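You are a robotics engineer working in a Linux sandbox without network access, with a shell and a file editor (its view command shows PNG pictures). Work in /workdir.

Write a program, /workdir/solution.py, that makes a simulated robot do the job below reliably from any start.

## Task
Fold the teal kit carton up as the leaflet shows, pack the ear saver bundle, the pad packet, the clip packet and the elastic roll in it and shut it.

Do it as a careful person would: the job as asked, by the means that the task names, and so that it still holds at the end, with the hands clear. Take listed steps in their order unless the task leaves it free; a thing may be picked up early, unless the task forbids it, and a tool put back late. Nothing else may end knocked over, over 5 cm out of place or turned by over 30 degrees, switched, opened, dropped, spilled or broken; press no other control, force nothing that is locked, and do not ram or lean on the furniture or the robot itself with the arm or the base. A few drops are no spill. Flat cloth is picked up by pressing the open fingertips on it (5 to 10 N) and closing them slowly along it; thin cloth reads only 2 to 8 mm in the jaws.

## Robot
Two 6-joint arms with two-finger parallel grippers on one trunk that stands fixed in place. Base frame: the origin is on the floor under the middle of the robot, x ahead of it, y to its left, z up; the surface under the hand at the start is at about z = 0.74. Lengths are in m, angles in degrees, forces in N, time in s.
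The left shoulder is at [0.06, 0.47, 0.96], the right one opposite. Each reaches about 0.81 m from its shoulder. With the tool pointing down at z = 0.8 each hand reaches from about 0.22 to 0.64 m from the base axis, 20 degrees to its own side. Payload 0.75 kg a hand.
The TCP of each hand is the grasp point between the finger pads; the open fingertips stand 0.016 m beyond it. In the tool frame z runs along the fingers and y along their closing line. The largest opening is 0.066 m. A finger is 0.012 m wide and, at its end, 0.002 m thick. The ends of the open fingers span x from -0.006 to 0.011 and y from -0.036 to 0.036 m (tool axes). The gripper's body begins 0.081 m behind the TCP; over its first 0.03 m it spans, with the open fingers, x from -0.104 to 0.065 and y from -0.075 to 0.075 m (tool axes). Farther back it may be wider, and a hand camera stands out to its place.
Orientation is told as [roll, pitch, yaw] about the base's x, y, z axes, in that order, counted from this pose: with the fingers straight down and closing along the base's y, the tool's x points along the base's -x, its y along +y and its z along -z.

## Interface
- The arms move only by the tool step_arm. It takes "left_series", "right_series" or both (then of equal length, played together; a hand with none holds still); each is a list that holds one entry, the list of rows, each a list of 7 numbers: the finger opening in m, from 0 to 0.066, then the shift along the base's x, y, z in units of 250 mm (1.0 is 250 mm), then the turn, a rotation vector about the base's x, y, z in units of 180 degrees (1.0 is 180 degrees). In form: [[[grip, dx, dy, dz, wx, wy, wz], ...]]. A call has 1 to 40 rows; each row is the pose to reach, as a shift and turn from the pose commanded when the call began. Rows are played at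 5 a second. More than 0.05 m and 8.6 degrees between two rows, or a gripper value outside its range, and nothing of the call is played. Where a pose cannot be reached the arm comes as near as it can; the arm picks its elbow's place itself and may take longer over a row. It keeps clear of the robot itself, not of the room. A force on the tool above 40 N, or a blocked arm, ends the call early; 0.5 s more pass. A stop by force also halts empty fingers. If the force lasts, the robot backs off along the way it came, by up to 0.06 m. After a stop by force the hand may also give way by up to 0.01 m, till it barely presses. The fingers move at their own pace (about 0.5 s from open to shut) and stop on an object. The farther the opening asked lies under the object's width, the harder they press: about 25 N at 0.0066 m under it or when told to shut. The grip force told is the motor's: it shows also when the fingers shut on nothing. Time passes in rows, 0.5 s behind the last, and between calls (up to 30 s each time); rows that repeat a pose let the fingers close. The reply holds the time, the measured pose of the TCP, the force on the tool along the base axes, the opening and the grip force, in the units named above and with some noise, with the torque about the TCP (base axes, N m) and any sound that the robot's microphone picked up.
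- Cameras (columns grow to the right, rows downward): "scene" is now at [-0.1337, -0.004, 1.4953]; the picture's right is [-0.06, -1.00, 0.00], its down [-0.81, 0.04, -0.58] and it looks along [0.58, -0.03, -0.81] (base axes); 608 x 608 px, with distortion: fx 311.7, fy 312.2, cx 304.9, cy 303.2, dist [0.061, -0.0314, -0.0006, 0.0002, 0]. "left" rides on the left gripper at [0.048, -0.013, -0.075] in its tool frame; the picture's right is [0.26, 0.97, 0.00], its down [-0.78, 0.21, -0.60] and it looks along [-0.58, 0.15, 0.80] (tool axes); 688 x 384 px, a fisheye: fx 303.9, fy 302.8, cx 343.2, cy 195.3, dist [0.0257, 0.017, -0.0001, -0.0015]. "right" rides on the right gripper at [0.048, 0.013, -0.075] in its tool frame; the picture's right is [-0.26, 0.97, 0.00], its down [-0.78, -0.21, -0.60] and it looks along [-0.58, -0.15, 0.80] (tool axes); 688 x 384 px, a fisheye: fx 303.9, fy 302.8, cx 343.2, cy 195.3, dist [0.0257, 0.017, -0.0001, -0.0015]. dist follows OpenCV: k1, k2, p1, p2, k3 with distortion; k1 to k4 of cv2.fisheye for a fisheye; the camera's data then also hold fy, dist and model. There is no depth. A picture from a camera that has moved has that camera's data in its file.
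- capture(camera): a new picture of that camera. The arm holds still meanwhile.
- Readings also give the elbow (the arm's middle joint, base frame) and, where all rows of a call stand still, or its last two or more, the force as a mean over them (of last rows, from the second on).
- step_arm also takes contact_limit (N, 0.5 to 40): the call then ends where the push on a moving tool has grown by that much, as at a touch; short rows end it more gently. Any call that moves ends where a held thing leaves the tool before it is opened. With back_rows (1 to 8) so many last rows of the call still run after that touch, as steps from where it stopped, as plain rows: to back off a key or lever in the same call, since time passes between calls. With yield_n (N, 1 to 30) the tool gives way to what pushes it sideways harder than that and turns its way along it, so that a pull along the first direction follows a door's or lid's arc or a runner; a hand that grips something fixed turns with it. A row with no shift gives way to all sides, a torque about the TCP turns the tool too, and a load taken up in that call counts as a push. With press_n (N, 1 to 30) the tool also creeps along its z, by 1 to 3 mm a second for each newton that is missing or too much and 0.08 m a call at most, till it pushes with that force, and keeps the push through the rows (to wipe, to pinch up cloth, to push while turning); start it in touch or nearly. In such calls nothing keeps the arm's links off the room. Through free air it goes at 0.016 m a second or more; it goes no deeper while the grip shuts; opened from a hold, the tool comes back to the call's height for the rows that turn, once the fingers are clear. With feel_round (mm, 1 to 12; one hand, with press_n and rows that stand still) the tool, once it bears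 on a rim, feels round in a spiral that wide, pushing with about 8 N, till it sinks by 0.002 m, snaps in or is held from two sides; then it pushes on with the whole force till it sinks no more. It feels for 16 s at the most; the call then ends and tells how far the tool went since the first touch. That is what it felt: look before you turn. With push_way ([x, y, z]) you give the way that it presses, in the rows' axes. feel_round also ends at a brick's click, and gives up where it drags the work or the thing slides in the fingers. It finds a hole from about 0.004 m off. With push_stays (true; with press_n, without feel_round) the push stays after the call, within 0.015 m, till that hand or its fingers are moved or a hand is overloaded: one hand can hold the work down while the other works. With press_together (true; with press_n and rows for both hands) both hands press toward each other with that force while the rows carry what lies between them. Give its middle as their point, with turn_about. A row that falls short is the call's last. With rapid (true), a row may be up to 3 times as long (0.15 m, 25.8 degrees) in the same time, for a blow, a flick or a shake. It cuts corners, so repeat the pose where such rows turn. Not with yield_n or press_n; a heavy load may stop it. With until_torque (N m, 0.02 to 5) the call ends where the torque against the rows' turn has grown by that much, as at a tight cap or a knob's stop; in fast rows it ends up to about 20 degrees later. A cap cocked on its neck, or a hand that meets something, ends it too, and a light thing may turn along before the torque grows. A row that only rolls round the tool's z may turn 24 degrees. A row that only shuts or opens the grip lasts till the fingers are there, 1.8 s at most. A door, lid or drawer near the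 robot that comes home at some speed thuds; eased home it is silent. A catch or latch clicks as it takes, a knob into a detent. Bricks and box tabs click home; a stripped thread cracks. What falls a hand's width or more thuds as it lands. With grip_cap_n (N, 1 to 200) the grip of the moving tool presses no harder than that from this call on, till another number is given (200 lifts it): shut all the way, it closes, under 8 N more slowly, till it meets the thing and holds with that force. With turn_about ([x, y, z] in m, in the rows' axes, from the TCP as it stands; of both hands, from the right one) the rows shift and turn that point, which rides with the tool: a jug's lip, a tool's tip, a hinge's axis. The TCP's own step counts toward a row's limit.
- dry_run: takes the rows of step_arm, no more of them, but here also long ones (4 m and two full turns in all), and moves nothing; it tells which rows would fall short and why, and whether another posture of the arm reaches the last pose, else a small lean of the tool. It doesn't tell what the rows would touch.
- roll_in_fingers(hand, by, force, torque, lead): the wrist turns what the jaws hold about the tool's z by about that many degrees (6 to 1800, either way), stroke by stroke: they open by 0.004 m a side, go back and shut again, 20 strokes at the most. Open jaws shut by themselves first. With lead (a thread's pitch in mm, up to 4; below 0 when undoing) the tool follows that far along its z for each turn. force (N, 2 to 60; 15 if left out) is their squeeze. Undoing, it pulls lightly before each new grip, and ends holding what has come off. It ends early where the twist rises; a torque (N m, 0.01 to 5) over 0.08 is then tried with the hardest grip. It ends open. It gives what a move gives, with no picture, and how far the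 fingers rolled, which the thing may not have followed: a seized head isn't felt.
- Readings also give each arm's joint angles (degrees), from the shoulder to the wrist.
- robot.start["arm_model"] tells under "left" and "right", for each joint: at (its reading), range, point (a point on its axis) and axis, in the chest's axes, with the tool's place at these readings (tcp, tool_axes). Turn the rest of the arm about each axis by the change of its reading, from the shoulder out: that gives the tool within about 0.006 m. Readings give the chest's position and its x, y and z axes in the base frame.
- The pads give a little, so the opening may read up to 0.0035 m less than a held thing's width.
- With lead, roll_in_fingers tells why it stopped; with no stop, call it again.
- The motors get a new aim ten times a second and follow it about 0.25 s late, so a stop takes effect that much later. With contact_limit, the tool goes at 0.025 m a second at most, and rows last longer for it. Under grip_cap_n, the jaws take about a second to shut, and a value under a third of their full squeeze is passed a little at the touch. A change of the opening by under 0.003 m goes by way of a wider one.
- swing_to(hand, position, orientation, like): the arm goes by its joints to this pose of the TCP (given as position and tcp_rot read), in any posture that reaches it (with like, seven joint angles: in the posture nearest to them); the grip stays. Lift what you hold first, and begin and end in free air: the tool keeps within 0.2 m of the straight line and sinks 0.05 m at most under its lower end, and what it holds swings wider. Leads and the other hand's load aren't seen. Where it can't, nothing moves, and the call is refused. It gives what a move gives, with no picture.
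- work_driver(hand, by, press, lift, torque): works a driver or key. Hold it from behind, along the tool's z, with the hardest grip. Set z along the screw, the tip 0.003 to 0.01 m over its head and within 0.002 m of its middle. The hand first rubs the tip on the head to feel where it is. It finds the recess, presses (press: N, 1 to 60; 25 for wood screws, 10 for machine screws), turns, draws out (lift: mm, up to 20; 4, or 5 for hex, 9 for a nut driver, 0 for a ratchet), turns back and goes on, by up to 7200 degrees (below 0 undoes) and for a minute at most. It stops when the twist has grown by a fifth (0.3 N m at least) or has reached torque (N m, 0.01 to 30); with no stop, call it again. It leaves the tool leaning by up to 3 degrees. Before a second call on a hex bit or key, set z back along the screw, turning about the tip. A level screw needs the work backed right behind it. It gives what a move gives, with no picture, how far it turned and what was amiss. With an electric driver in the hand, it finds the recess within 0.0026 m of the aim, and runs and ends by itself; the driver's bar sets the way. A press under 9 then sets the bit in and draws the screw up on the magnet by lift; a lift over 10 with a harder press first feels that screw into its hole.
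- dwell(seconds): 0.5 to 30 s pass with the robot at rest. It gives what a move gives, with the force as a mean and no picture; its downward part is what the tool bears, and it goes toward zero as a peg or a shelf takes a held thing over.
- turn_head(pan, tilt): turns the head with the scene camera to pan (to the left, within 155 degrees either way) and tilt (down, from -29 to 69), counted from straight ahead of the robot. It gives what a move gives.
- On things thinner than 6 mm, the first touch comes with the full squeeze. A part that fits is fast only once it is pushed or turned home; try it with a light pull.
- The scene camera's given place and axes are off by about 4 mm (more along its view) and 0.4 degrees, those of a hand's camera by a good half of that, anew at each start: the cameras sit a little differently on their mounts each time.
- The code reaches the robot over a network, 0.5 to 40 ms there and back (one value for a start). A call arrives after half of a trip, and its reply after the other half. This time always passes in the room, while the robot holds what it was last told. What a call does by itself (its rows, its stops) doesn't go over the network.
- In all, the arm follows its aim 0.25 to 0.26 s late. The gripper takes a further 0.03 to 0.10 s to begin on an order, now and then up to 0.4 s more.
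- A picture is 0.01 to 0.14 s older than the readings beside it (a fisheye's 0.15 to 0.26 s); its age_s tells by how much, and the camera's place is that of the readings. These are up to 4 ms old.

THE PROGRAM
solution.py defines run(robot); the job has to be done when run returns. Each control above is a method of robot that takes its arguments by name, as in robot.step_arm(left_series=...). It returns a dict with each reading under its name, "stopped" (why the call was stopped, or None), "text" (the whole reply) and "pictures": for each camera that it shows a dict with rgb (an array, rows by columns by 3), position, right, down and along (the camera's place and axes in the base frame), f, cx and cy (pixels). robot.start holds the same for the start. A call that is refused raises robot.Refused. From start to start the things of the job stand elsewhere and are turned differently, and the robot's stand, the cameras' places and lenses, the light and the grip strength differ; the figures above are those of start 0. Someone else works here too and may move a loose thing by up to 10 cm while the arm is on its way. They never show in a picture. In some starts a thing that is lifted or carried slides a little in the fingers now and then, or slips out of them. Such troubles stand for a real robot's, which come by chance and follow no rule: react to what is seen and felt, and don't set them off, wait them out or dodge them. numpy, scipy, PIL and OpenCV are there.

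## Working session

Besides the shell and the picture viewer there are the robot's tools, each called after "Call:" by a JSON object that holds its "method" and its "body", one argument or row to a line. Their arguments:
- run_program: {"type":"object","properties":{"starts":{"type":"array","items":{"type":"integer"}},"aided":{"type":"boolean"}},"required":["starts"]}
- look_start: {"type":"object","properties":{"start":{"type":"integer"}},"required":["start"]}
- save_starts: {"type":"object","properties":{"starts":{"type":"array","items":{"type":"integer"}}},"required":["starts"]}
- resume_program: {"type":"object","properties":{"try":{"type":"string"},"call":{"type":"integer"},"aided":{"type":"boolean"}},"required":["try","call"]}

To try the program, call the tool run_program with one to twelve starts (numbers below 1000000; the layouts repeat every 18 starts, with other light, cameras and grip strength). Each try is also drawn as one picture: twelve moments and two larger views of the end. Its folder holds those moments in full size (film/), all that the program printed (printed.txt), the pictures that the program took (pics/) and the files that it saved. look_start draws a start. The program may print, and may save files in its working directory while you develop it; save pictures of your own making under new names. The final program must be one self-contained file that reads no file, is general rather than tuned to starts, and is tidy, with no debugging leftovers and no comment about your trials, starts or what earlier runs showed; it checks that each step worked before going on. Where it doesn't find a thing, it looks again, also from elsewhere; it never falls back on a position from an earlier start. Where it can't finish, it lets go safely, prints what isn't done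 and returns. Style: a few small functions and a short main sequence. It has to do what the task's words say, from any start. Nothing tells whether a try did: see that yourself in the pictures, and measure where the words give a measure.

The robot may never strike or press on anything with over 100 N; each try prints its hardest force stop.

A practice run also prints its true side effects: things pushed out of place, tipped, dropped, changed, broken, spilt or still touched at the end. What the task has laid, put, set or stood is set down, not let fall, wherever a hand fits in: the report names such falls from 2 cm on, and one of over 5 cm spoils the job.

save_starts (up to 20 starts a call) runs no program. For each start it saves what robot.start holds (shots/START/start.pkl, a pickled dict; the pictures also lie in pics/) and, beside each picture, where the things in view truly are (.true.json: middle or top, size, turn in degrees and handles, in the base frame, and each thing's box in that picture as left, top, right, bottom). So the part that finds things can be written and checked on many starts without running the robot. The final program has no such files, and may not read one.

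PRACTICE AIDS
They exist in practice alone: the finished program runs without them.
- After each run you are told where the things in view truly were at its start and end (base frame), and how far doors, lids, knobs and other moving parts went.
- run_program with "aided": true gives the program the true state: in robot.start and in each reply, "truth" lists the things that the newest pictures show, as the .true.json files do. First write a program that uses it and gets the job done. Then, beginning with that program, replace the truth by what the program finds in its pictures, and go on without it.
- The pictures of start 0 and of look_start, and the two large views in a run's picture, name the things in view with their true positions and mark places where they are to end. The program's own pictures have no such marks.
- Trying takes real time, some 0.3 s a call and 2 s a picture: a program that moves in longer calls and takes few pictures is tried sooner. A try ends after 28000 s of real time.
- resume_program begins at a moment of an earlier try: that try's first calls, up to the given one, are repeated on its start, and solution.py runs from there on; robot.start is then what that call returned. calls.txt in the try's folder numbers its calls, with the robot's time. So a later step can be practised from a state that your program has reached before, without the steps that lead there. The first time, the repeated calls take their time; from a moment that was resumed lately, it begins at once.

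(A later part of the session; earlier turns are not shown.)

Call:
{"method": "run_program", "body": {
  "starts": [7],
  "aided": true
}}

```text
start 7: the program ran to its end; ended at 101 s after 35 calls; force stops 0; side effects: kit box is still touched; picture: runs/011_start7/film.png
truly, at the start (base frame, m): teal kit carton middle [0.392, -0.112, 0.741], turned 157.0 degrees; ear saver bundle middle [0.268, 0.258, 0.75], turned 41.0 degrees; teal kit carton inside top [0.392, -0.113, 0.743], turned 157.0 degrees; pad packet middle [0.545, 0.148, 0.751], turned -6.0 degrees; clip packet middle [0.456, 0.219, 0.751], turned -101.0 degrees; elastic roll middle [0.308, 0.144, 0.75], turned 180.0 degrees; teal kit carton right side middle [0.279, -0.064, 0.741], turned to 0.0 degrees (shut 90.0, open 0.0); teal kit carton right front ear middle [0.329, 0.054, 0.741], turned to -0.0 degrees (shut 90.0, open 0.0); shield visor middle [0.499, 0.49, 0.82], turned -93.0 degrees; wide pad middle [0.245, 0.38, 0.749], turned -85.0 degrees; teal kit carton front wall middle [0.442, 0.006, 0.741], turned to -0.0 degrees (shut 90.0, open 0.0); chin guard middle [0.391, 0.49, 0.747], turned -88.0 degrees; teal kit carton right back ear middle [0.229, -0.182, 0.741], turned to 0.0 degrees (shut 90.0, open 0.0); teal kit carton wall top middle [0.454, 0.034, 0.741], turned to -0.0 degrees (shut 90.0, open 0.0); wide pad middle [0.245, 0.45, 0.749], turned -88.0 degrees; teal kit carton inner wall middle [0.465, 0.061, 0.741], turned to 0.0 degrees (shut 90.0, open 0.0)
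truly, at the end (base frame, m): teal kit carton middle [0.402, -0.116, 0.741], turned 156.0 degrees; ear saver bundle middle [0.268, 0.258, 0.75], turned 41.0 degrees; teal kit carton inside top [0.401, -0.118, 0.743], turned 156.0 degrees; pad packet middle [0.545, 0.148, 0.751], turned -6.0 degrees; clip packet middle [0.456, 0.219, 0.751], turned -101.0 degrees; elastic roll middle [0.308, 0.144, 0.75], turned 180.0 degrees; teal kit carton front wall middle [0.454, 0.001, 0.742], turned to 0.2 degrees (shut 90.0, open 0.0); teal kit carton right side middle [0.289, -0.067, 0.744], turned to 5.6 degrees (shut 90.0, open 0.0); teal kit carton wall top middle [0.466, 0.029, 0.742], turned to -0.0 degrees (shut 90.0, open 0.0); teal kit carton right front ear middle [0.341, 0.05, 0.744], turned to 0.5 degrees (shut 90.0, open 0.0); teal kit carton right back ear middle [0.238, -0.184, 0.744], turned to 0.1 degrees (shut 90.0, open 0.0); teal kit carton inner wall middle [0.477, 0.056, 0.742], turned to -0.0 degrees (shut 90.0, open 0.0); teal kit carton left side middle [0.515, -0.166, 0.742], turned to 0.1 degrees (shut 90.0, open 0.0); teal kit carton back wall middle [0.35, -0.234, 0.741], turned to 0.0 degrees (shut 90.0, open 0.0); teal kit carton left front ear middle [0.566, -0.049, 0.742], turned to -0.0 degrees (shut 90.0, open 0.0); teal kit carton right lid wing middle [0.196, -0.304, 0.742], turned to 0.0 degrees (shut 90.0, open 0.0)
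truly, parts that move: teal kit carton right side turns from 90 (shut) to 0 (open) degrees: 0 at the start, 0 to 13.8 on the way, 5.6 at the end; teal kit carton right front ear turns from 90 (shut) to 0 (open) degrees: -0 at the start, -0 to 0.5 on the way, 0.5 at the end; teal kit carton front wall turns from 90 (shut) to 0 (open) degrees: -0 at the start, -0 to 0.3 on the way, 0.2 at the end; teal kit carton right back ear turns from 90 (shut) to 0 (open) degrees: 0 at the start, 0 to 0.1 on the way, 0.1 at the end; teal kit carton wall top turns from 90 (shut) to 0 (open) degrees: -0 at the start, -0 to -0 on the way, -0 at the end; teal kit carton inner wall turns from 90 (shut) to 0 (open) degrees: 0 at the start, 0 to 0 on the way, -0 at the end; teal kit carton back wall turns from 90 (shut) to 0 (open) degrees: -0 at the start, -0 to 0.1 on the way, 0 at the end; teal kit carton left side turns from 90 (shut) to 0 (open) degrees: 0 at the start, 0 to 0.1 on the way, 0.1 at the end
real time moves 123 pics 9
```

```bash
cd /workdir; cat $(ls -d runs/* | tail -1)/out.txt
```

```text
5 6.8 above r err [ 0.3 -0.5  0. ] [-0.  -0.1 -0.1] F [ 2.  3. -0.] g 66.0 0  C=[0.392, -0.112, 0.741] 157.0 t0
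6 8.5 press r err [-1.1 -0.9  0.2] [ 0.1  0.3 -0.2] F [ 2.  2. 16.] g 65.8 0  C=[0.392, -0.112, 0.741] 157.0 t0
7 9.7 squeeze r err [-3.5  0.2  0.3] [0.  0.2 0. ] F [-2.  2. 15.] g 56.6 14  C=[0.39, -0.111, 0.741] 157.0 t0
8 11.6 roll 10 r err [-5.5  0.9  0.3] [0.  0.2 0.2] F [-0.  6. 14.] g 54.7 13 rs=13.8 C=[0.391, -0.111, 0.741] 157.0 t0
9 13.9 roll 20 r err [-2.3 -0.2 -2.1] [-0.3 -0.2  0.2] F [-4. -1. 10.] g 40.3 0 rs=5.6 C=[0.392, -0.112, 0.741] 157.0 t0
11 16.2 open r err [-2.2 -0.2  0.7] [-0.   0.1  0.2] F [-4. -3. -0.] g 66.0 0 rs=5.5 C=[0.404, -0.118, 0.741] 156.0 t0
12 18.2 up r err [-0.7 -0.7  0.1] [-0.1  0.   0. ] F [-2. -2. -2.] g 66.0 0 rs=5.5 C=[0.404, -0.118, 0.741] 156.0 t0
13 19.9 up r err [ 1.2 -0.2  0.7] [ 0.  -0.2 -0.1] F [ 2.  1. -2.] g 66.0 0 rs=5.5 C=[0.404, -0.118, 0.741] 156.0 t0
15 25.6 hold l err [0.1 0.7 5.1] [ 0.1  0.2 -0.2] F [  8. -10.  11.] g 0.0 23 rs=5.5 C=[0.403, -0.118, 0.741] 156.0 t0
    right hand out of reach, approached as far as the arm can row 4 (row 4: the arm would meet the robot's body; short by 0.01 m and 2.0 degrees)
16 27.4 behind r err [10.5  0.4 72.1] [-3.  11.7  2. ] F [ 3.  6. -0.] g 25.9 0 rs=5.5 C=[0.403, -0.118, 0.741] 156.0 t0
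18 30.6 sweep 70 r err [ 6.9 -4.6 66.5] [-3.9 12.2  2.1] F [-1. -4. -4.] g 0.0 6 rs=5.5 C=[0.403, -0.117, 0.741] 156.0 t0
19 32.8 back r err [10.4  1.8 72.4] [-2.9 11.8  2.1] F [ 2.  5. -2.] g 0.0 6 rs=5.5 C=[0.403, -0.117, 0.741] 156.0 t0
20 36.9 wait r err [10.1 -0.3 71.1] [-3.  11.8  2. ] F [ 2.  6. -0.] g 0.0 6 rs=5.5 C=[0.403, -0.117, 0.741] 156.0 t0
21 40.2 sweep 90 r err [ 7.3 -4.4 67.1] [-3.8 12.3  1.8] F [-2. -5. -5.] g 0.0 5 rs=5.5 C=[0.403, -0.117, 0.741] 156.0 t0
22 42.4 back r err [ 9.8  2.1 73.3] [-2.8 11.7  2.2] F [ 1.  2. -0.] g 0.0 6 rs=5.5 C=[0.403, -0.117, 0.741] 156.0 t0
23 46.5 wait r err [ 9.6  1.2 73.1] [-2.9 11.8  2.2] F [ 0.  2. -1.] g 0.0 6 rs=5.5 C=[0.403, -0.117, 0.741] 156.0 t0
24 50.6 sweep 110 r err [ 6.7 -3.3 69.5] [-4.1 11.8  4. ] F [-4. -3. -1.] g 0.0 6 rs=5.5 C=[0.403, -0.117, 0.741] 156.0 t0
25 53.1 back r err [10.9 -0.8 68.8] [-3.5 12.   1.8] F [ 5. 10. -2.] g 0.0 6 rs=5.5 C=[0.403, -0.117, 0.741] 156.0 t0
26 57.2 wait r err [10.4 -1.3 68.5] [-3.6 12.   1.8] F [ 5.  8. -1.] g 0.0 5 rs=5.5 C=[0.403, -0.117, 0.741] 156.0 t0
27 61.6 sweep 130 r err [ 6.2 -1.9 69.8] [-3.1 10.7  7. ] F [-7. -4. -2.] g 0.0 6 rs=5.6 C=[0.402, -0.117, 0.741] 156.0 t0
28 64.5 back r err [ 9.6 -2.4 63.8] [-4.3 12.2  1.7] F [ 5.  8. -6.] g 0.0 6 rs=5.6 C=[0.402, -0.117, 0.741] 156.0 t0
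29 68.7 wait r err [ 9.4 -2.4 64.6] [-4.2 12.2  1.7] F [ 4.  7. -6.] g 0.0 5 rs=5.6 C=[0.402, -0.117, 0.741] 156.0 t0
30 73.2 sweep 145 r err [ 7.1 -1.  70.6] [-2.8 10.4  7.7] F [-8. -4. -1.] g 0.0 6 rs=5.6 C=[0.402, -0.116, 0.741] 156.0 t0
31 76.2 back r err [10.  -1.7 64.4] [-3.9 12.4  1.7] F [ 8. 10. -5.] g 0.0 6 rs=5.6 C=[0.402, -0.116, 0.741] 156.0 t0
32 80.3 wait r err [ 9.5 -2.1 64.7] [-4.  12.3  1.6] F [ 6.  7. -5.] g 0.0 6 rs=5.6 C=[0.402, -0.116, 0.741] 156.0 t0
34 100.9 wait r err [ 9.  -2.3 66.9] [-3.8 12.2  1.7] F [ 3.  4. -3.] g 0.0 6 rs=5.6 C=[0.402, -0.116, 0.741] 156.0 t0
```

View /workdir/pics/a.png

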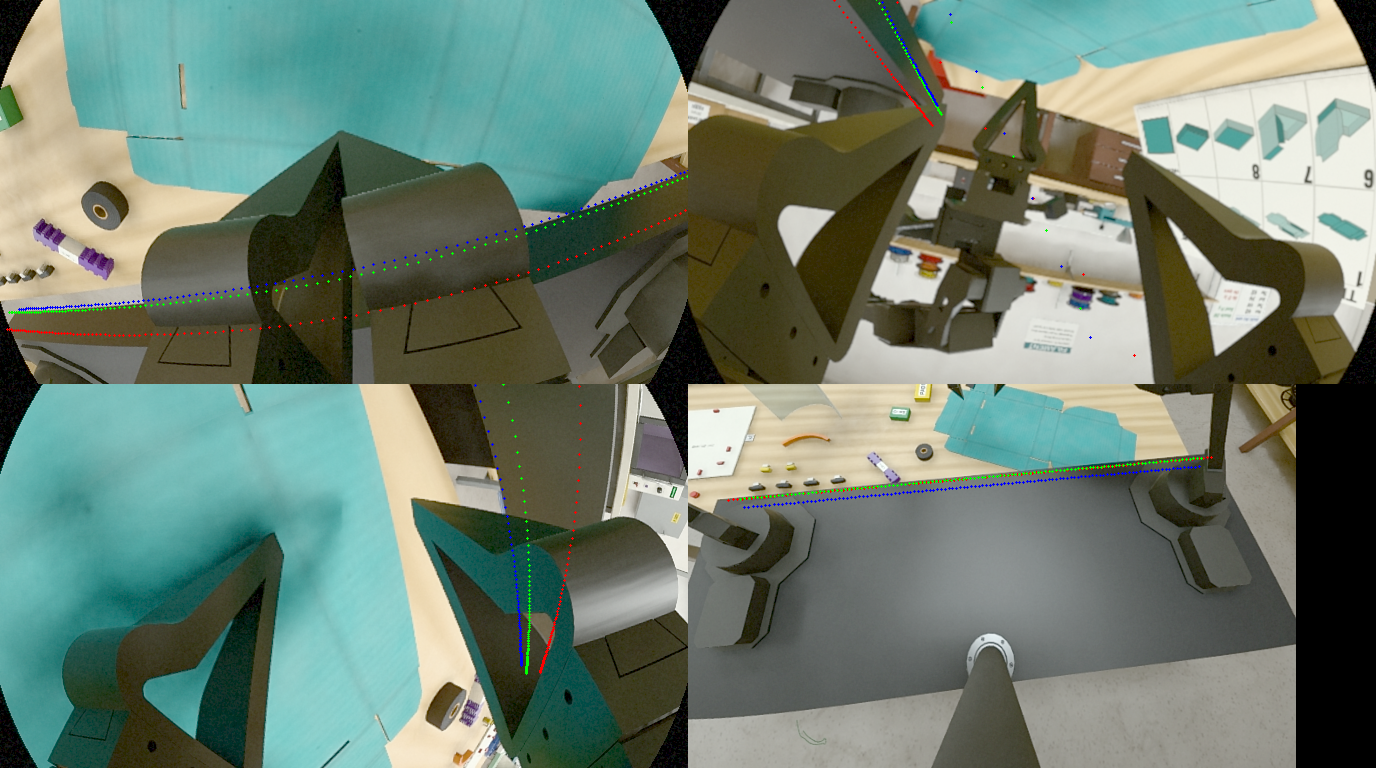

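```bash
cd /workdir && ls && cat lib2.py && cat e5.py
```

```text
H.pkl
cam.py
e1.py
e2.py
e3.py
e4.py
e5.py
geo0.py
lib0.py
lib1.py
lib2.py
mont.py
pics
runs
shots
solution.py
start0
t.py
vis0.py
import numpy as np, pickle, time
from scipy.spatial.transform import Rotation as Rot
DOWN=np.diag([-1.,1.,-1.]); UP=np.array([0,0,1.])
def rpy(r,p,y): return Rot.from_euler('xyz',[r,p,y],degrees=True).as_matrix()@DOWN
def unit(v): v=np.array(v,float); return v/np.linalg.norm(v)
def frame(z,y):
    z=unit(z); y=np.array(y,float); y=unit(y-z*(y@z)); return np.stack([np.cross(y,z),y,z],1)
def Rx(a): c,s=np.cos(a),np.sin(a); return np.array([[1,0,0],[0,c,-s],[0,s,c]])
def Ry(a): c,s=np.cos(a),np.sin(a); return np.array([[c,0,s],[0,1,0],[-s,0,c]])
def Rz(a): c,s=np.cos(a),np.sin(a); return np.array([[c,-s,0],[s,c,0],[0,0,1]])
SH={'left':np.array([0.06,0.47,0.96]),'right':np.array([0.06,-0.47,0.96])}
L1,L2,L3,BEND=0.30585,0.3,0.1998,np.radians(11.227)
R0=Ry(-np.pi/2)@DOWN
def fk(h,q):
    A=Rz(q[0]); F=A@Ry(q[1]+q[2]-np.pi/2); R=F@Rx(q[3])@Ry(q[4])@Rx(q[5])@R0
    return SH[h]+A@Ry(q[1]+BEND)[:,2]*L1+F[:,0]*L2+R[:,2]*L3,R
def ik(h,p,R):
    w=p-R[:,2]*L3-SH[h]; q0=np.arctan2(w[1],w[0]); r=np.hypot(w[0],w[1]); d=min(np.hypot(r,w[2]),L1+L2-1e-4)
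    a=np.arccos((L1*L1+d*d-L2*L2)/(2*L1*d)); e=np.arccos((L1*L1+L2*L2-d*d)/(2*L1*L2))
    q1=np.arctan2(r,w[2])-a-BEND; q2=np.pi-e+BEND
    M=(Rz(q0)@Ry(q1+q2-np.pi/2)).T@R@R0.T
    return np.array([q0,q1,q2,np.arctan2(M[1,0],-M[2,0]),np.arccos(np.clip(M[0,0],-1,1)),np.arctan2(M[0,1],M[0,2])])
def joints(r,h):
    q=np.radians(r[h+'_joint angles'])[[0,1,3,4,5,6]]
    return q*([-1,1,1,-1,1,-1] if h=='left' else 1)
def pose(r,h): return np.array(r[h+'_position']),rpy(*r[h+'_tcp_rot'])
KP=np.array([43,265,227,78,37,10.4])
def trail(q,s):
    B=gbasis(q); g1=B[1,:3]@[1.03,0.78,0.12]; g2=B[2,:3]@[0,0.38,0.21]
    return np.radians(np.array([0,g1,g2,0.19*B[3,2],0.13*B[4,2],0])-s*[0.16,0.57+0.42*g1,0.4+0.09*g2,0.14,0.23,0.19])
LOG=[]; OUT=open('out.txt','w') if __name__!='lib2' else None
def say(*a): print(*a,file=OUT,flush=True)
np.set_printoptions(suppress=True,linewidth=200,precision=1)
def K(p,R,g=0.0,side=0,F=(0,0,0),x=0.0):
    """key: tip point p of finger side (-1,0,1)"""
    return dict(p=np.array(p,float),R=R,g=g,t=np.array([x,side*g/2,0.016]),F=np.array(F,float))
def tcp(k): return k['p']-k['R']@k['t'],k['R']
def between(a,b,v=0.03,w=7,n=None):
    pa=a['p']+a['R']@(b['t']-a['t']); rv=Rot.from_matrix(b['R']@a['R'].T).as_rotvec()
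    n=n or int(max(np.linalg.norm(b['p']-pa)/v,np.linalg.norm(tcp(b)[0]-tcp(a)[0])/0.03,np.degrees(np.linalg.norm(rv))/w,np.linalg.norm(b['F']-a['F'])/5))+1
    return [dict(b,p=pa+(b['p']-pa)*f,R=Rot.from_rotvec(rv*f).as_matrix()@a['R'],F=a['F']+(b['F']-a['F'])*f) for f in np.arange(1,n+1)/n]
def chain(a,keys,**kw):
    out=[]
    for k in keys: out+=between(a,k,**kw); a=k
    return out
class Bot:
    def __init__(s,robot,off):
        s.robot=robot; s.r=robot.start; s.cmd={}; s.aim={}; s.off={h:np.radians(off[h]) for h in off}
        for h in SH: s.sync(h)
    def sync(s,h):
        p,R=s.pose(h); s.aim[h]=K(p+R[:,2]*0.016,R,min(0.066,max(0,s.r[h+'_width']))); q=ik(h,*pose(s.r,h)); s.cmd[h]=fk(h,q-trail(q,np.zeros(6)))
    def pose(s,h): return fk(h,ik(h,*pose(s.r,h))+s.off[h])
    def tip(s,h,side=0):
        p,R=s.pose(h); return p+R@[0,side*s.r[h+'_width']/2,0.016]
    def log(s,t): LOG.append(('move',dict(s.cmd),{k:v for k,v in s.r.items() if k!='pictures'},dict(s.aim),time.time()-t))
    def swing(s,h,k):
        t=time.time(); q=ik(h,*tcp(k))-s.off[h]; p,R=fk(h,q-trail(q,np.zeros(6)))
        s.r=s.robot.swing_to(hand=h,position=list(map(float,p)),orientation=list(map(float,Rot.from_matrix(R@DOWN).as_euler('xyz',degrees=True))))
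        s.aim[h]=dict(k,g=s.aim[h]['g']); s.cmd[h]=(p,R); s.log(t)
    def play(s,paths,settle=True,**kw):
        n=max(len(v) for v in paths.values()); C={}
        for h,v in paths.items():
            v=v+[v[-1]]*(n-len(v)+2*settle)
            Q=np.array([ik(h,*tcp(k)) for k in [s.aim[h]]+v])
            if np.degrees(Q[:,2].min())<25 or np.degrees(Q[:,4].max())>124 or np.degrees(abs(Q[:,5]).max())>173 or np.degrees(Q[:,4].min())<8: say('LIMIT',h,np.degrees(Q.min(0)),np.degrees(Q.max(0)))
            sg=np.clip(np.diff(Q,axis=0)/np.radians(0.03),-1,1)
            if settle: sg[-2]=sg[-3]
            C[h]=[]
            for q,d,k in zip(Q[1:],sg,v):
                push=jac(h,q).T@np.r_[k['F'],np.cross(k['R']@k['t'],k['F'])]/KP if k['F'].any() else 0
                C[h].append((*fk(h,q-s.off[h]-trail(q,d)+push),k['g']))
            s.aim[h]=v[-1]
        n=len(C[h])
        for i in range(0,n,40):
            a={}
            for h,v in C.items():
                v=v[i:i+40]; p0,R_0=s.cmd[h]
                a[h+'_series']=[[[float(g),*map(float,(p-p0)/0.25),*map(float,Rot.from_matrix(R@R_0.T).as_rotvec()/np.pi)] for p,R,g in v]]
                s.cmd[h]=v[-1][:2]
            t=time.time(); s.r=s.robot.step_arm(**a,**kw); s.log(t)
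            for k in s.r:
                if k not in s.robot.start and 'allow' not in k and 'mean' not in k and 'stop' not in k: say('   ',k,s.r[k])
            if s.r['stopped']:
                say('STOP',s.r['stopped'])
                for h in paths: s.sync(h)
                break
        return s.r
    def go(s,h,*keys,v=0.025,w=6,hold=0,**kw):
        l=chain(s.aim[h],keys or [s.aim[h]],v=v,w=w)
        return s.play({h:l+[l[-1]]*hold},**kw)
    def pic(s,c):
        t=time.time(); r=s.robot.capture(camera=c)
        LOG.append(('pic',c,r,{k:v for k,v in s.r.items() if k!='pictures'},time.time()-t))
        return r
    def rep(s,h,tag=''):
        p,R=s.pose(h); k=s.aim[h]
        say(len(LOG),s.r['clock'],tag,h[0],'err',(p+R@k['t']-k['p'])*1000,Rot.from_matrix(R@k['R'].T).as_rotvec(degrees=True),'F',np.array(s.r[h+'_contact_force']).round(),'g %.1f %.0f'%(s.r[h+'_width']*1000,s.r[h+'_grip_force']),angs(s.r))
def save(robot):
    pickle.dump((robot.start,LOG),open('log.pkl','wb'))
    print('real time moves %.0f pics %.0f'%(sum(l[-1] for l in LOG if l[0]=='move'),sum(l[-1] for l in LOG if l[0]=='pic')))
def truth(r): return {t['name'].replace('teal kit carton','').strip():t for t in r.get('truth',[])}
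def carton(r):
    t=truth(r)['']; y=np.radians(t['yaw'])
    return np.array([*t['centre'][:2],0.74]),Rz(y)
def angs(r):
    T=truth(r)
    return ' '.join(''.join(w[0] for w in n.split())+'=%g'%t['now'] for n,t in T.items() if abs(t.get('now',0))>0.5)+(' C=%s %s t%s'%(T['']['centre'],T['']['yaw'],T['']['tilt']) if '' in T else '')
def jac(h,q):
    p,R=fk(h,q); J=[]
    for i in range(6):
        d=q.copy(); d[i]+=1e-6; p2,R2=fk(h,d); J.append(np.r_[p2-p,Rot.from_matrix(R2@R.T).as_rotvec()]*1e6)
    return np.array(J).T
def gbasis(q):
    F=Ry(q[1]+q[2]-np.pi/2); A=F@Rx(q[3]); R=A@Ry(q[4])@Rx(q[5])@R0
    ax=np.array([[0,0,1],[0,1,0],[0,1,0],F[:,0],A[:,1],R[:,2]]); G=np.array([0,0,-1.])
    B=np.zeros((6,4))
    B[1,0]=np.sin(q[1]+BEND); B[1:3,1]=F[0,0]; B[:,2]=ax@np.cross(R[:,2],G); B[:,3]=ax@np.cross(R[:,0],G)
    return B
OFF={'left':[0.84,-0.27,0.21,-1.79,1.38,1.02],'right':[1.4,0.0,0.1,-2.74,-0.84,0.5]}
def run(robot):
    try: main(robot)
    finally: save(robot)
def main(robot):
    b=Bot(robot,OFF); h='right'
    b.swing('right',K([0.33,-0.12,0.85],rpy(0,0,60)))
    b.swing('left',K([0.36,0.15,0.88],rpy(0,-20,-55)))
    b.pic('scene')
    sx,p0,cap,F=1,-5,14,18
    o,C=carton(b.r); n=C[:,0]*sx; H=o+C@[0.0965*sx,0.06,0.003]
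    def key(phi,dz=0,F=0,g=0.066,gc=None,d=0.008):
        c,s=np.cos(np.radians(phi)),np.sin(np.radians(phi))
        k=K(H-n*d+UP*(dz+max(0,-s*g-0.003)),frame(n*s-UP*c,(n*c+UP*s)*sx),g,-sx,-UP*F)
        if gc is not None: k['g']=gc
        return k
    b.go(h,key(p0,0.03)); b.go(h,key(p0,0.004),v=0.01); b.rep(h,'above')
    b.go(h,key(-3,0,F),v=0.002); b.rep(h,'press')
    b.go(h,key(-3,0,F,0.06,0.04),grip_cap_n=cap); b.rep(h,'squeeze')
    g=b.r[h+'_width']
    for a in (10,20,30,40,50):
        b.go(h,key(a,0,F if a<30 else 14,g,0.04),w=3); b.rep(h,'roll %d'%a)
        if b.r[h+'_width']<0.045: break
    b.pic(h)
    b.go(h,key(a,0.002,0,g,0.066),hold=3); b.rep(h,'open')
    b.go(h,key(a,0.05,0),v=0.01); b.rep(h,'up')
    b.go(h,key(0,0.08,0),v=0.01); b.rep(h,'up')
    o,C=carton(b.r); n=C[:,0]*sx; H=o+C@[0.0965*sx,0.08,0.0015]
    Rl=rpy(0,-30,-75)
    b.go('left',K(o+C@[0.02,-0.04,0.08],Rl),K(o+C@[0.02,-0.04,0.01],Rl))
    b.go('left',K(o+C@[0.02,-0.04,0.003],Rl),K(o+C@[0.02,-0.04,0.003],Rl,F=-UP*14),v=0.003); b.rep('left','hold')
    def sw(th,out=0.0):
        c,s=np.cos(np.radians(th)),np.sin(np.radians(th)); be=np.radians(np.clip(th-100,-12,30))
        R=frame(n*np.sin(be)-UP*np.cos(be),n*sx)
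        return K(H+(n*c+UP*s)*0.053+R[:,2]*0.01+R[:,1]*sx*out,R,0.066,sx)
    def sw(th,out=0.0):
        c,s=np.cos(np.radians(th)),np.sin(np.radians(th)); be=np.radians(np.clip(th-115,-25,20))
        R=frame(n*np.sin(be)-UP*np.cos(be)-C[:,1]*0.3,n*sx)
        return K(H+(n*c+UP*s)*0.053+R[:,2]*0.012+R[:,1]*sx*(out+0.006),R,0.0)
    th=truth(b.r)['right side']['now']
    k=sw(th,0.008); b.go(h,dict(k,p=k['p']+UP*0.06),k); b.rep(h,'behind'); b.pic('left')
    for top in (70,90,110,130,145):
        b.go(h,*[sw(t) for t in np.linspace(th,top,int((top-th)/7)+2)]); b.rep(h,'sweep %d'%top)
        b.go(h,*[sw(t) for t in np.linspace(top,top-55,6)]); b.rep(h,'back')
        b.go(h,hold=15); b.rep(h,'wait'); th=top-55
    b.pic('left'); b.pic('scene')
    b.r=robot.dwell(seconds=20); b.rep(h,'wait')
```

```bash
cd /workdir && cat cam.py mont.py vis0.py; ls shots/7 shots/7/pics; cat shots/7/pics/000_scene.true.json | head -c 5000
```

```text
import numpy as np,cv2,json
def load(path):
    p=json.load(open(path.replace('.png','.json')))
    for k in ['position','right','down','along','dist']: p[k]=np.array(p[k],float)
    p['rgb']=cv2.imread(path)[:,:,::-1].copy()
    return p
def project(p,X):
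    X=np.asarray(X,float); d=X-p['position']
    x,y,z=d@p['right'],d@p['down'],d@p['along']
    k=p['dist']
    if p['model']=='fisheye':
        r=np.hypot(x,y)+1e-12; t=np.arctan2(r,z)
        td=t*(1+k[0]*t**2+k[1]*t**4+k[2]*t**6+k[3]*t**8)
        u,v=x/r*td,y/r*td
    else:
        a,b=x/z,y/z; r2=a*a+b*b; s=1+k[0]*r2+k[1]*r2**2+k[4]*r2**3
        u=a*s+2*k[2]*a*b+k[3]*(r2+2*a*a); v=b*s+k[2]*(r2+2*b*b)+2*k[3]*a*b
    return np.stack([p['cx']+p['f']*u,p['cy']+p['fy']*v],-1)
def rectify(p,o,ex,ey,xr,yr,res):
    xs=np.arange(*xr,res); ys=np.arange(*yr,res)
    X=np.array(o)+xs[None,:,None]*np.array(ex)+ys[:,None,None]*np.array(ey)
    uv=project(p,X).astype(np.float32)
    return cv2.remap(p['rgb'],uv[...,0],uv[...,1],cv2.INTER_CUBIC)
import cv2,numpy as np,glob,sys
def mont(files,out='pics/a.png',cols=2,gain=1.0,scale=1.0,gamma=0.7):
    ims=[]
    for f in files:
        im=cv2.imread(f)
        if im.shape[0]==384: im=im[::-1,::-1].copy()
        im=(np.clip(im/255.*gain,0,1)**gamma*255).astype('uint8')
        if scale!=1: im=cv2.resize(im,None,fx=scale,fy=scale,interpolation=cv2.INTER_AREA if scale<1 else cv2.INTER_CUBIC)
        cv2.putText(im,f.split('/')[-1][:-4],(5,15),0,0.5,(0,0,255),1)
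        ims.append(im)
    H=max(i.shape[0] for i in ims); W=max(i.shape[1] for i in ims)
    ims=[cv2.copyMakeBorder(i,0,H-i.shape[0],0,W-i.shape[1],0) for i in ims]
    while len(ims)%cols: ims.append(ims[0]*0)
    cv2.imwrite(out,np.vstack([np.hstack(ims[i:i+cols]) for i in range(0,len(ims),cols)]))
from lib1 import *
from cam import project
import cv2
from scipy import ndimage as ndi
from scipy.spatial import cKDTree
from scipy.optimize import least_squares
HALF=np.array([(36,-213),(38,-216),(69,-216),(71,-213),(91,-213),(94.2,-155),(96.7,-155),(96.7,-100),(100.6,-100),(100.6,-157.6),(138,-157.6),(148,-138),(148,-98.2),(149.8,-98.2),(149.8,98.2),(148,98.2),(148,138),(138,157.6),(100.6,157.6),(100.6,100),(96.6,100),(96.6,154.5),(92.8,154.5),(92.8,160.5),(103.7,164.2),(116,175),(126.5,190),(136.8,210.5),(136.8,322.5),(95,339),(91,346),(87,347.8),(75,391.3)])/1000
def outline(H=HALF): return np.vstack([H,H[::-1]*[-1,1]])
def samples(P,step=0.002):
    X=[];N=[];I=[]
    for i,(a,b) in enumerate(zip(P,np.roll(P,-1,0))):
        n=max(1,int(np.linalg.norm(b-a)/step)); t=(np.arange(n)+.5)/n; d=unit(b-a)
        X+=list(a+t[:,None]*(b-a)); N+=[[d[1],-d[0]]]*n; I+=[(i,x) for x in t]
    return np.array(X),np.array(N),np.array(I)
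def edges(pic):
    im=cv2.GaussianBlur(pic['rgb'].astype(np.float32),(0,0),0.7)
    t=(im[...,1]+im[...,2])/2-im[...,0]; s=im.sum(2)
    m=(t/(s+30)>0.09)&(t>12)
    gx,gy=[ndi.gaussian_filter(t,1.2,order=o) for o in ((0,1),(1,0))]
    v,u=np.nonzero(m&~ndi.binary_erosion(m,border_value=1))
    n=-np.stack([gx[v,u],gy[v,u]],1); n/=np.linalg.norm(n,axis=1,keepdims=True)+1e-9
    k=np.arange(-4,4.01,0.5); P=np.stack([u,v],1)[:,None]+k[None,:,None]*n[:,None]
    pr=ndi.map_coordinates(t,[P[...,1],P[...,0]],order=1); br=ndi.map_coordinates(im[...,0],[P[:,-1,1],P[:,-1,0]],order=1)
    hi,lo=pr[:,:3].mean(1),pr[:,-3:].mean(1)
    ok=(hi>20)&(lo<-15)&(br>60)
    d=np.clip((pr-lo[:,None])/(hi-lo+1e-6)[:,None],0,1).sum(1)*0.5-4.25
    return (np.stack([u,v],1)+n*d[:,None])[ok],n[ok]
def moved(pic,x):
    R=Rot.from_rotvec(x[3:]).as_matrix()
    return dict(pic,position=pic['position']+x[:3],**{k:R@pic[k] for k in('right','down','along')})
def fitcam(pic,o,C,H=HALF,x=None,zs=(0.0,0.003),scales=(30,20,12,8,5,3,2,1.5,1,1)):
    E,En=edges(pic); X,N,I=samples(outline(H)); x=np.zeros(6) if x is None else x
    Nw=N@C[:,:2].T; Xw=o+X@C[:,:2].T
    face=((pic['position']-Xw)*Nw).sum(1)>0; Xw[:,2]+=np.where(face,*zs)
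    Tw=np.cross(UP,Nw)
    for sc in scales:
        p=moved(pic,x); uv=project(p,Xw); t=project(p,Xw+Tw*1e-4)-uv; n=np.stack([-t[:,1],t[:,0]],1); n/=np.linalg.norm(n,axis=1,keepdims=True)
        d,j=cKDTree(np.c_[uv,n*(8+2*sc)]).query(np.c_[E,En*(8+2*sc)]); ok=d<3*sc+5; j=j[ok]
        f=lambda x:((project(moved(pic,x),Xw[j])-E[ok])*n[j]).sum(1)
        x=least_squares(lambda x:np.r_[f(x),x[:3]/0.01*sc,x[3:]/0.1*sc],x,loss='cauchy',f_scale=sc*0.6,x_scale=[1,1,1,5,5,5],max_nfev=6).x
    r=f(x); fitcam.last=(Xw[j],E[ok],n[j])
    px=((project(moved(pic,x),Xw[j]+Nw[j]*1e-3)-project(moved(pic,x),Xw[j]))*n[j]).sum(1)
    return x,r,I[j],px,face[j],len(E)
def overlay(pic,o,C,H=HALF):
    X,N,I=samples(outline(H)); uv=project(pic,o+X@C[:,:2].T+[0,0,0.003]); im=pic['rgb'][:,:,::-1].copy()
    for u,v in uv:
        if 0<=u<im.shape[1]-1 and 0<=v<im.shape[0]-1: im[int(v+.5),int(u+.5)]=(0,0,255)
    return im
shots/7:
pics
start.pkl

shots/7/pics:
000_left.json
000_left.png
000_left.true.json
000_right.json
000_right.png
000_right.true.json
000_scene.json
000_scene.png
000_scene.true.json
{"time_s": 0.0, "things": [{"name": "teal kit carton", "centre": [0.392, -0.112, 0.741], "size": [0.193, 0.203, 0.003], "yaw": 157.0, "tilt": 0, "foot_top_z": [0.74, 0.743], "box": [278, 234, 356, 297]}, {"name": "ear saver bundle", "centre": [0.268, 0.258, 0.75], "size": [0.12, 0.024, 0.021], "yaw": 41.0, "tilt": 0, "foot_top_z": [0.74, 0.761], "box": [179, 291, 213, 323]}, {"name": "teal kit carton inside", "top": [0.392, -0.113, 0.743], "size": [0.166, 0.166], "yaw": 157.0}, {"name": "pad packet", "centre": [0.545, 0.148, 0.751], "size": [0.08, 0.048, 0.022], "yaw": -6.0, "tilt": 0, "foot_top_z": [0.74, 0.762], "box": [226, 220, 244, 242]}, {"name": "clip packet", "centre": [0.456, 0.219, 0.751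], "size": [0.056, 0.04, 0.022], "yaw": -101.0, "tilt": 0, "foot_top_z": [0.74, 0.762], "box": [201, 246, 224, 262]}, {"name": "elastic roll", "centre": [0.308, 0.144, 0.75], "size": [0.05, 0.05, 0.02], "yaw": 180.0, "tilt": 0, "foot_top_z": [0.74, 0.76], "box": [227, 284, 246, 301]}, {"name": "teal kit carton right side", "centre": [0.279, -0.064, 0.741], "moves": "turns", "axis": [0.39, 0.92, 0.0], "pivot": [0.303, -0.074, 0.741], "now": 0.0, "shut_open": [90.0, 0.0], "box": [273, 281, 342, 311]}, {"name": "teal kit carton right front ear", "centre": [0.329, 0.054, 0.741], "handles": [[0.341, 0.073, 0.741]], "moves": "turns", "axis": [0.92, -0.39, 0.0], "pivot": [0.317, 0.027, 0.741], "now": -0.0, "shut_open": [90.0, 0.0], "box": [256, 277, 279, 295]}, {"name": "shield visor", "centre": [0.499, 0.49, 0.82], "size": [0.182, 0.064, 0.16], "yaw": -93.0, "tilt": 0, "foot_top_z": [0.74, 0.9], "handles": [[0.531, 0.489, 0.885]], "box": [55, 205, 154, 262]}, {"name": "wide pad", "centre": [0.245, 0.38, 0.749], "size": [0.036, 0.018, 0.018], "yaw": -85.0, "tilt": 0, "foot_top_z": [0.74, 0.757], "box": [143, 315, 158, 325]}, {"name": "teal kit carton front wall", "centre": [0.442, 0.006, 0.741], "moves": "turns", "axis": [0.92, -0.39, 0.0], "pivot": [0.432, -0.018, 0.741], "now": -0.0, "shut_open": [90.0, 0.0], "box": [261, 230, 297, 280]}, {"name": "chin guard", "centre": [0.391, 0.49, 0.747], "size": [0.134, 0.031, 0.015], "yaw": -88.0, "tilt": 0, "foot_top_z": [0.74, 0.755], "box": [93, 273, 143, 288]}, {"name": "teal kit carton right back ear", "centre": [0.229, -0.182, 0.741], "handles": [[0.225, -0.204, 0.741]], "moves": "turns", "axis": [-0.92, 0.39, 0.0], "pivot": [0.24, -0.154, 0.741], "now": 0.0, "shut_open": [90.0, 0.0], "box": [338, 298, 361, 310]}, {"name": "teal kit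 carton wall top", "centre": [0.454, 0.034, 0.741], "moves": "turns", "axis": [0.92, -0.39, 0.0], "pivot": [0.452, 0.031, 0.741], "now": -0.0, "shut_open": [90.0, 0.0], "box": [260, 230, 282, 275]}, {"name": "wide pad", "centre": [0.245, 0.45, 0.749], "size": [0.036, 0.018, 0.018], "yaw": -88.0, "tilt": 0, "foot_top_z": [0.74, 0.757], "box": [115, 318, 132, 327]}, {"name": "teal kit carton inner wall", "centre": [0.465, 0.061, 0.741], "handles": [[0.472, 0.078, 0.741]], "moves": "turns", "axis": [0.92, -0.39, 0.0], "pivot": [0.455, 0.037, 0.741], "now": 0.0, "shut_open": [90.0, 0.0], "box": [245, 229, 280, 275]}]}
```

View /workdir/start0/pics/000_scene.png

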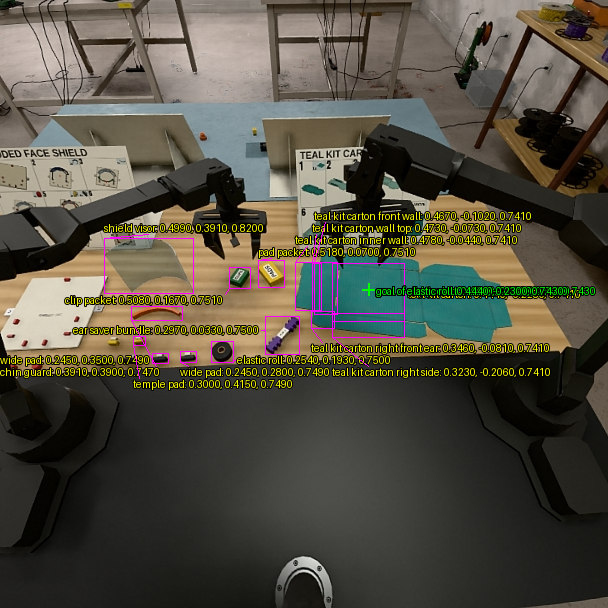

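```bash
cd /workdir && ls pics runs runs/011_start7 runs/011_start7/film; cat runs/011_start7/out.txt | head -60
```

```text
pics:
a.png
b.png
m0.png
m1.png
m2.png

runs:
002_start3
003_start3
004_start3
005_start7
006_start10
007_start25
007_start7
008_start2
008_start25
009_start7
010_start7
011_start7

runs/011_start7:
calls.txt
film
film.png
log.pkl
out.txt
pics
printed.txt
solution.py

runs/011_start7/film:
00_0s.png
01_3s.png
02_14s.png
03_20s.png
04_31s.png
05_37s.png
06_51s.png
07_57s.png
08_73s.png
09_80s.png
10_101s.png
11_101s.png
5 6.8 above r err [ 0.3 -0.5  0. ] [-0.  -0.1 -0.1] F [ 2.  3. -0.] g 66.0 0  C=[0.392, -0.112, 0.741] 157.0 t0
6 8.5 press r err [-1.1 -0.9  0.2] [ 0.1  0.3 -0.2] F [ 2.  2. 16.] g 65.8 0  C=[0.392, -0.112, 0.741] 157.0 t0
7 9.7 squeeze r err [-3.5  0.2  0.3] [0.  0.2 0. ] F [-2.  2. 15.] g 56.6 14  C=[0.39, -0.111, 0.741] 157.0 t0
8 11.6 roll 10 r err [-5.5  0.9  0.3] [0.  0.2 0.2] F [-0.  6. 14.] g 54.7 13 rs=13.8 C=[0.391, -0.111, 0.741] 157.0 t0
9 13.9 roll 20 r err [-2.3 -0.2 -2.1] [-0.3 -0.2  0.2] F [-4. -1. 10.] g 40.3 0 rs=5.6 C=[0.392, -0.112, 0.741] 157.0 t0
11 16.2 open r err [-2.2 -0.2  0.7] [-0.   0.1  0.2] F [-4. -3. -0.] g 66.0 0 rs=5.5 C=[0.404, -0.118, 0.741] 156.0 t0
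12 18.2 up r err [-0.7 -0.7  0.1] [-0.1  0.   0. ] F [-2. -2. -2.] g 66.0 0 rs=5.5 C=[0.404, -0.118, 0.741] 156.0 t0
13 19.9 up r err [ 1.2 -0.2  0.7] [ 0.  -0.2 -0.1] F [ 2.  1. -2.] g 66.0 0 rs=5.5 C=[0.404, -0.118, 0.741] 156.0 t0
15 25.6 hold l err [0.1 0.7 5.1] [ 0.1  0.2 -0.2] F [  8. -10.  11.] g 0.0 23 rs=5.5 C=[0.403, -0.118, 0.741] 156.0 t0
    right hand out of reach, approached as far as the arm can row 4 (row 4: the arm would meet the robot's body; short by 0.01 m and 2.0 degrees)
16 27.4 behind r err [10.5  0.4 72.1] [-3.  11.7  2. ] F [ 3.  6. -0.] g 25.9 0 rs=5.5 C=[0.403, -0.118, 0.741] 156.0 t0
18 30.6 sweep 70 r err [ 6.9 -4.6 66.5] [-3.9 12.2  2.1] F [-1. -4. -4.] g 0.0 6 rs=5.5 C=[0.403, -0.117, 0.741] 156.0 t0
19 32.8 back r err [10.4  1.8 72.4] [-2.9 11.8  2.1] F [ 2.  5. -2.] g 0.0 6 rs=5.5 C=[0.403, -0.117, 0.741] 156.0 t0
20 36.9 wait r err [10.1 -0.3 71.1] [-3.  11.8  2. ] F [ 2.  6. -0.] g 0.0 6 rs=5.5 C=[0.403, -0.117, 0.741] 156.0 t0
21 40.2 sweep 90 r err [ 7.3 -4.4 67.1] [-3.8 12.3  1.8] F [-2. -5. -5.] g 0.0 5 rs=5.5 C=[0.403, -0.117, 0.741] 156.0 t0
22 42.4 back r err [ 9.8  2.1 73.3] [-2.8 11.7  2.2] F [ 1.  2. -0.] g 0.0 6 rs=5.5 C=[0.403, -0.117, 0.741] 156.0 t0
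23 46.5 wait r err [ 9.6  1.2 73.1] [-2.9 11.8  2.2] F [ 0.  2. -1.] g 0.0 6 rs=5.5 C=[0.403, -0.117, 0.741] 156.0 t0
24 50.6 sweep 110 r err [ 6.7 -3.3 69.5] [-4.1 11.8  4. ] F [-4. -3. -1.] g 0.0 6 rs=5.5 C=[0.403, -0.117, 0.741] 156.0 t0
25 53.1 back r err [10.9 -0.8 68.8] [-3.5 12.   1.8] F [ 5. 10. -2.] g 0.0 6 rs=5.5 C=[0.403, -0.117, 0.741] 156.0 t0
26 57.2 wait r err [10.4 -1.3 68.5] [-3.6 12.   1.8] F [ 5.  8. -1.] g 0.0 5 rs=5.5 C=[0.403, -0.117, 0.741] 156.0 t0
27 61.6 sweep 130 r err [ 6.2 -1.9 69.8] [-3.1 10.7  7. ] F [-7. -4. -2.] g 0.0 6 rs=5.6 C=[0.402, -0.117, 0.741] 156.0 t0
28 64.5 back r err [ 9.6 -2.4 63.8] [-4.3 12.2  1.7] F [ 5.  8. -6.] g 0.0 6 rs=5.6 C=[0.402, -0.117, 0.741] 156.0 t0
29 68.7 wait r err [ 9.4 -2.4 64.6] [-4.2 12.2  1.7] F [ 4.  7. -6.] g 0.0 5 rs=5.6 C=[0.402, -0.117, 0.741] 156.0 t0
30 73.2 sweep 145 r err [ 7.1 -1.  70.6] [-2.8 10.4  7.7] F [-8. -4. -1.] g 0.0 6 rs=5.6 C=[0.402, -0.116, 0.741] 156.0 t0
31 76.2 back r err [10.  -1.7 64.4] [-3.9 12.4  1.7] F [ 8. 10. -5.] g 0.0 6 rs=5.6 C=[0.402, -0.116, 0.741] 156.0 t0
32 80.3 wait r err [ 9.5 -2.1 64.7] [-4.  12.3  1.6] F [ 6.  7. -5.] g 0.0 6 rs=5.6 C=[0.402, -0.116, 0.741] 156.0 t0
34 100.9 wait r err [ 9.  -2.3 66.9] [-3.8 12.2  1.7] F [ 3.  4. -3.] g 0.0 6 rs=5.6 C=[0.402, -0.116, 0.741] 156.0 t0
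```

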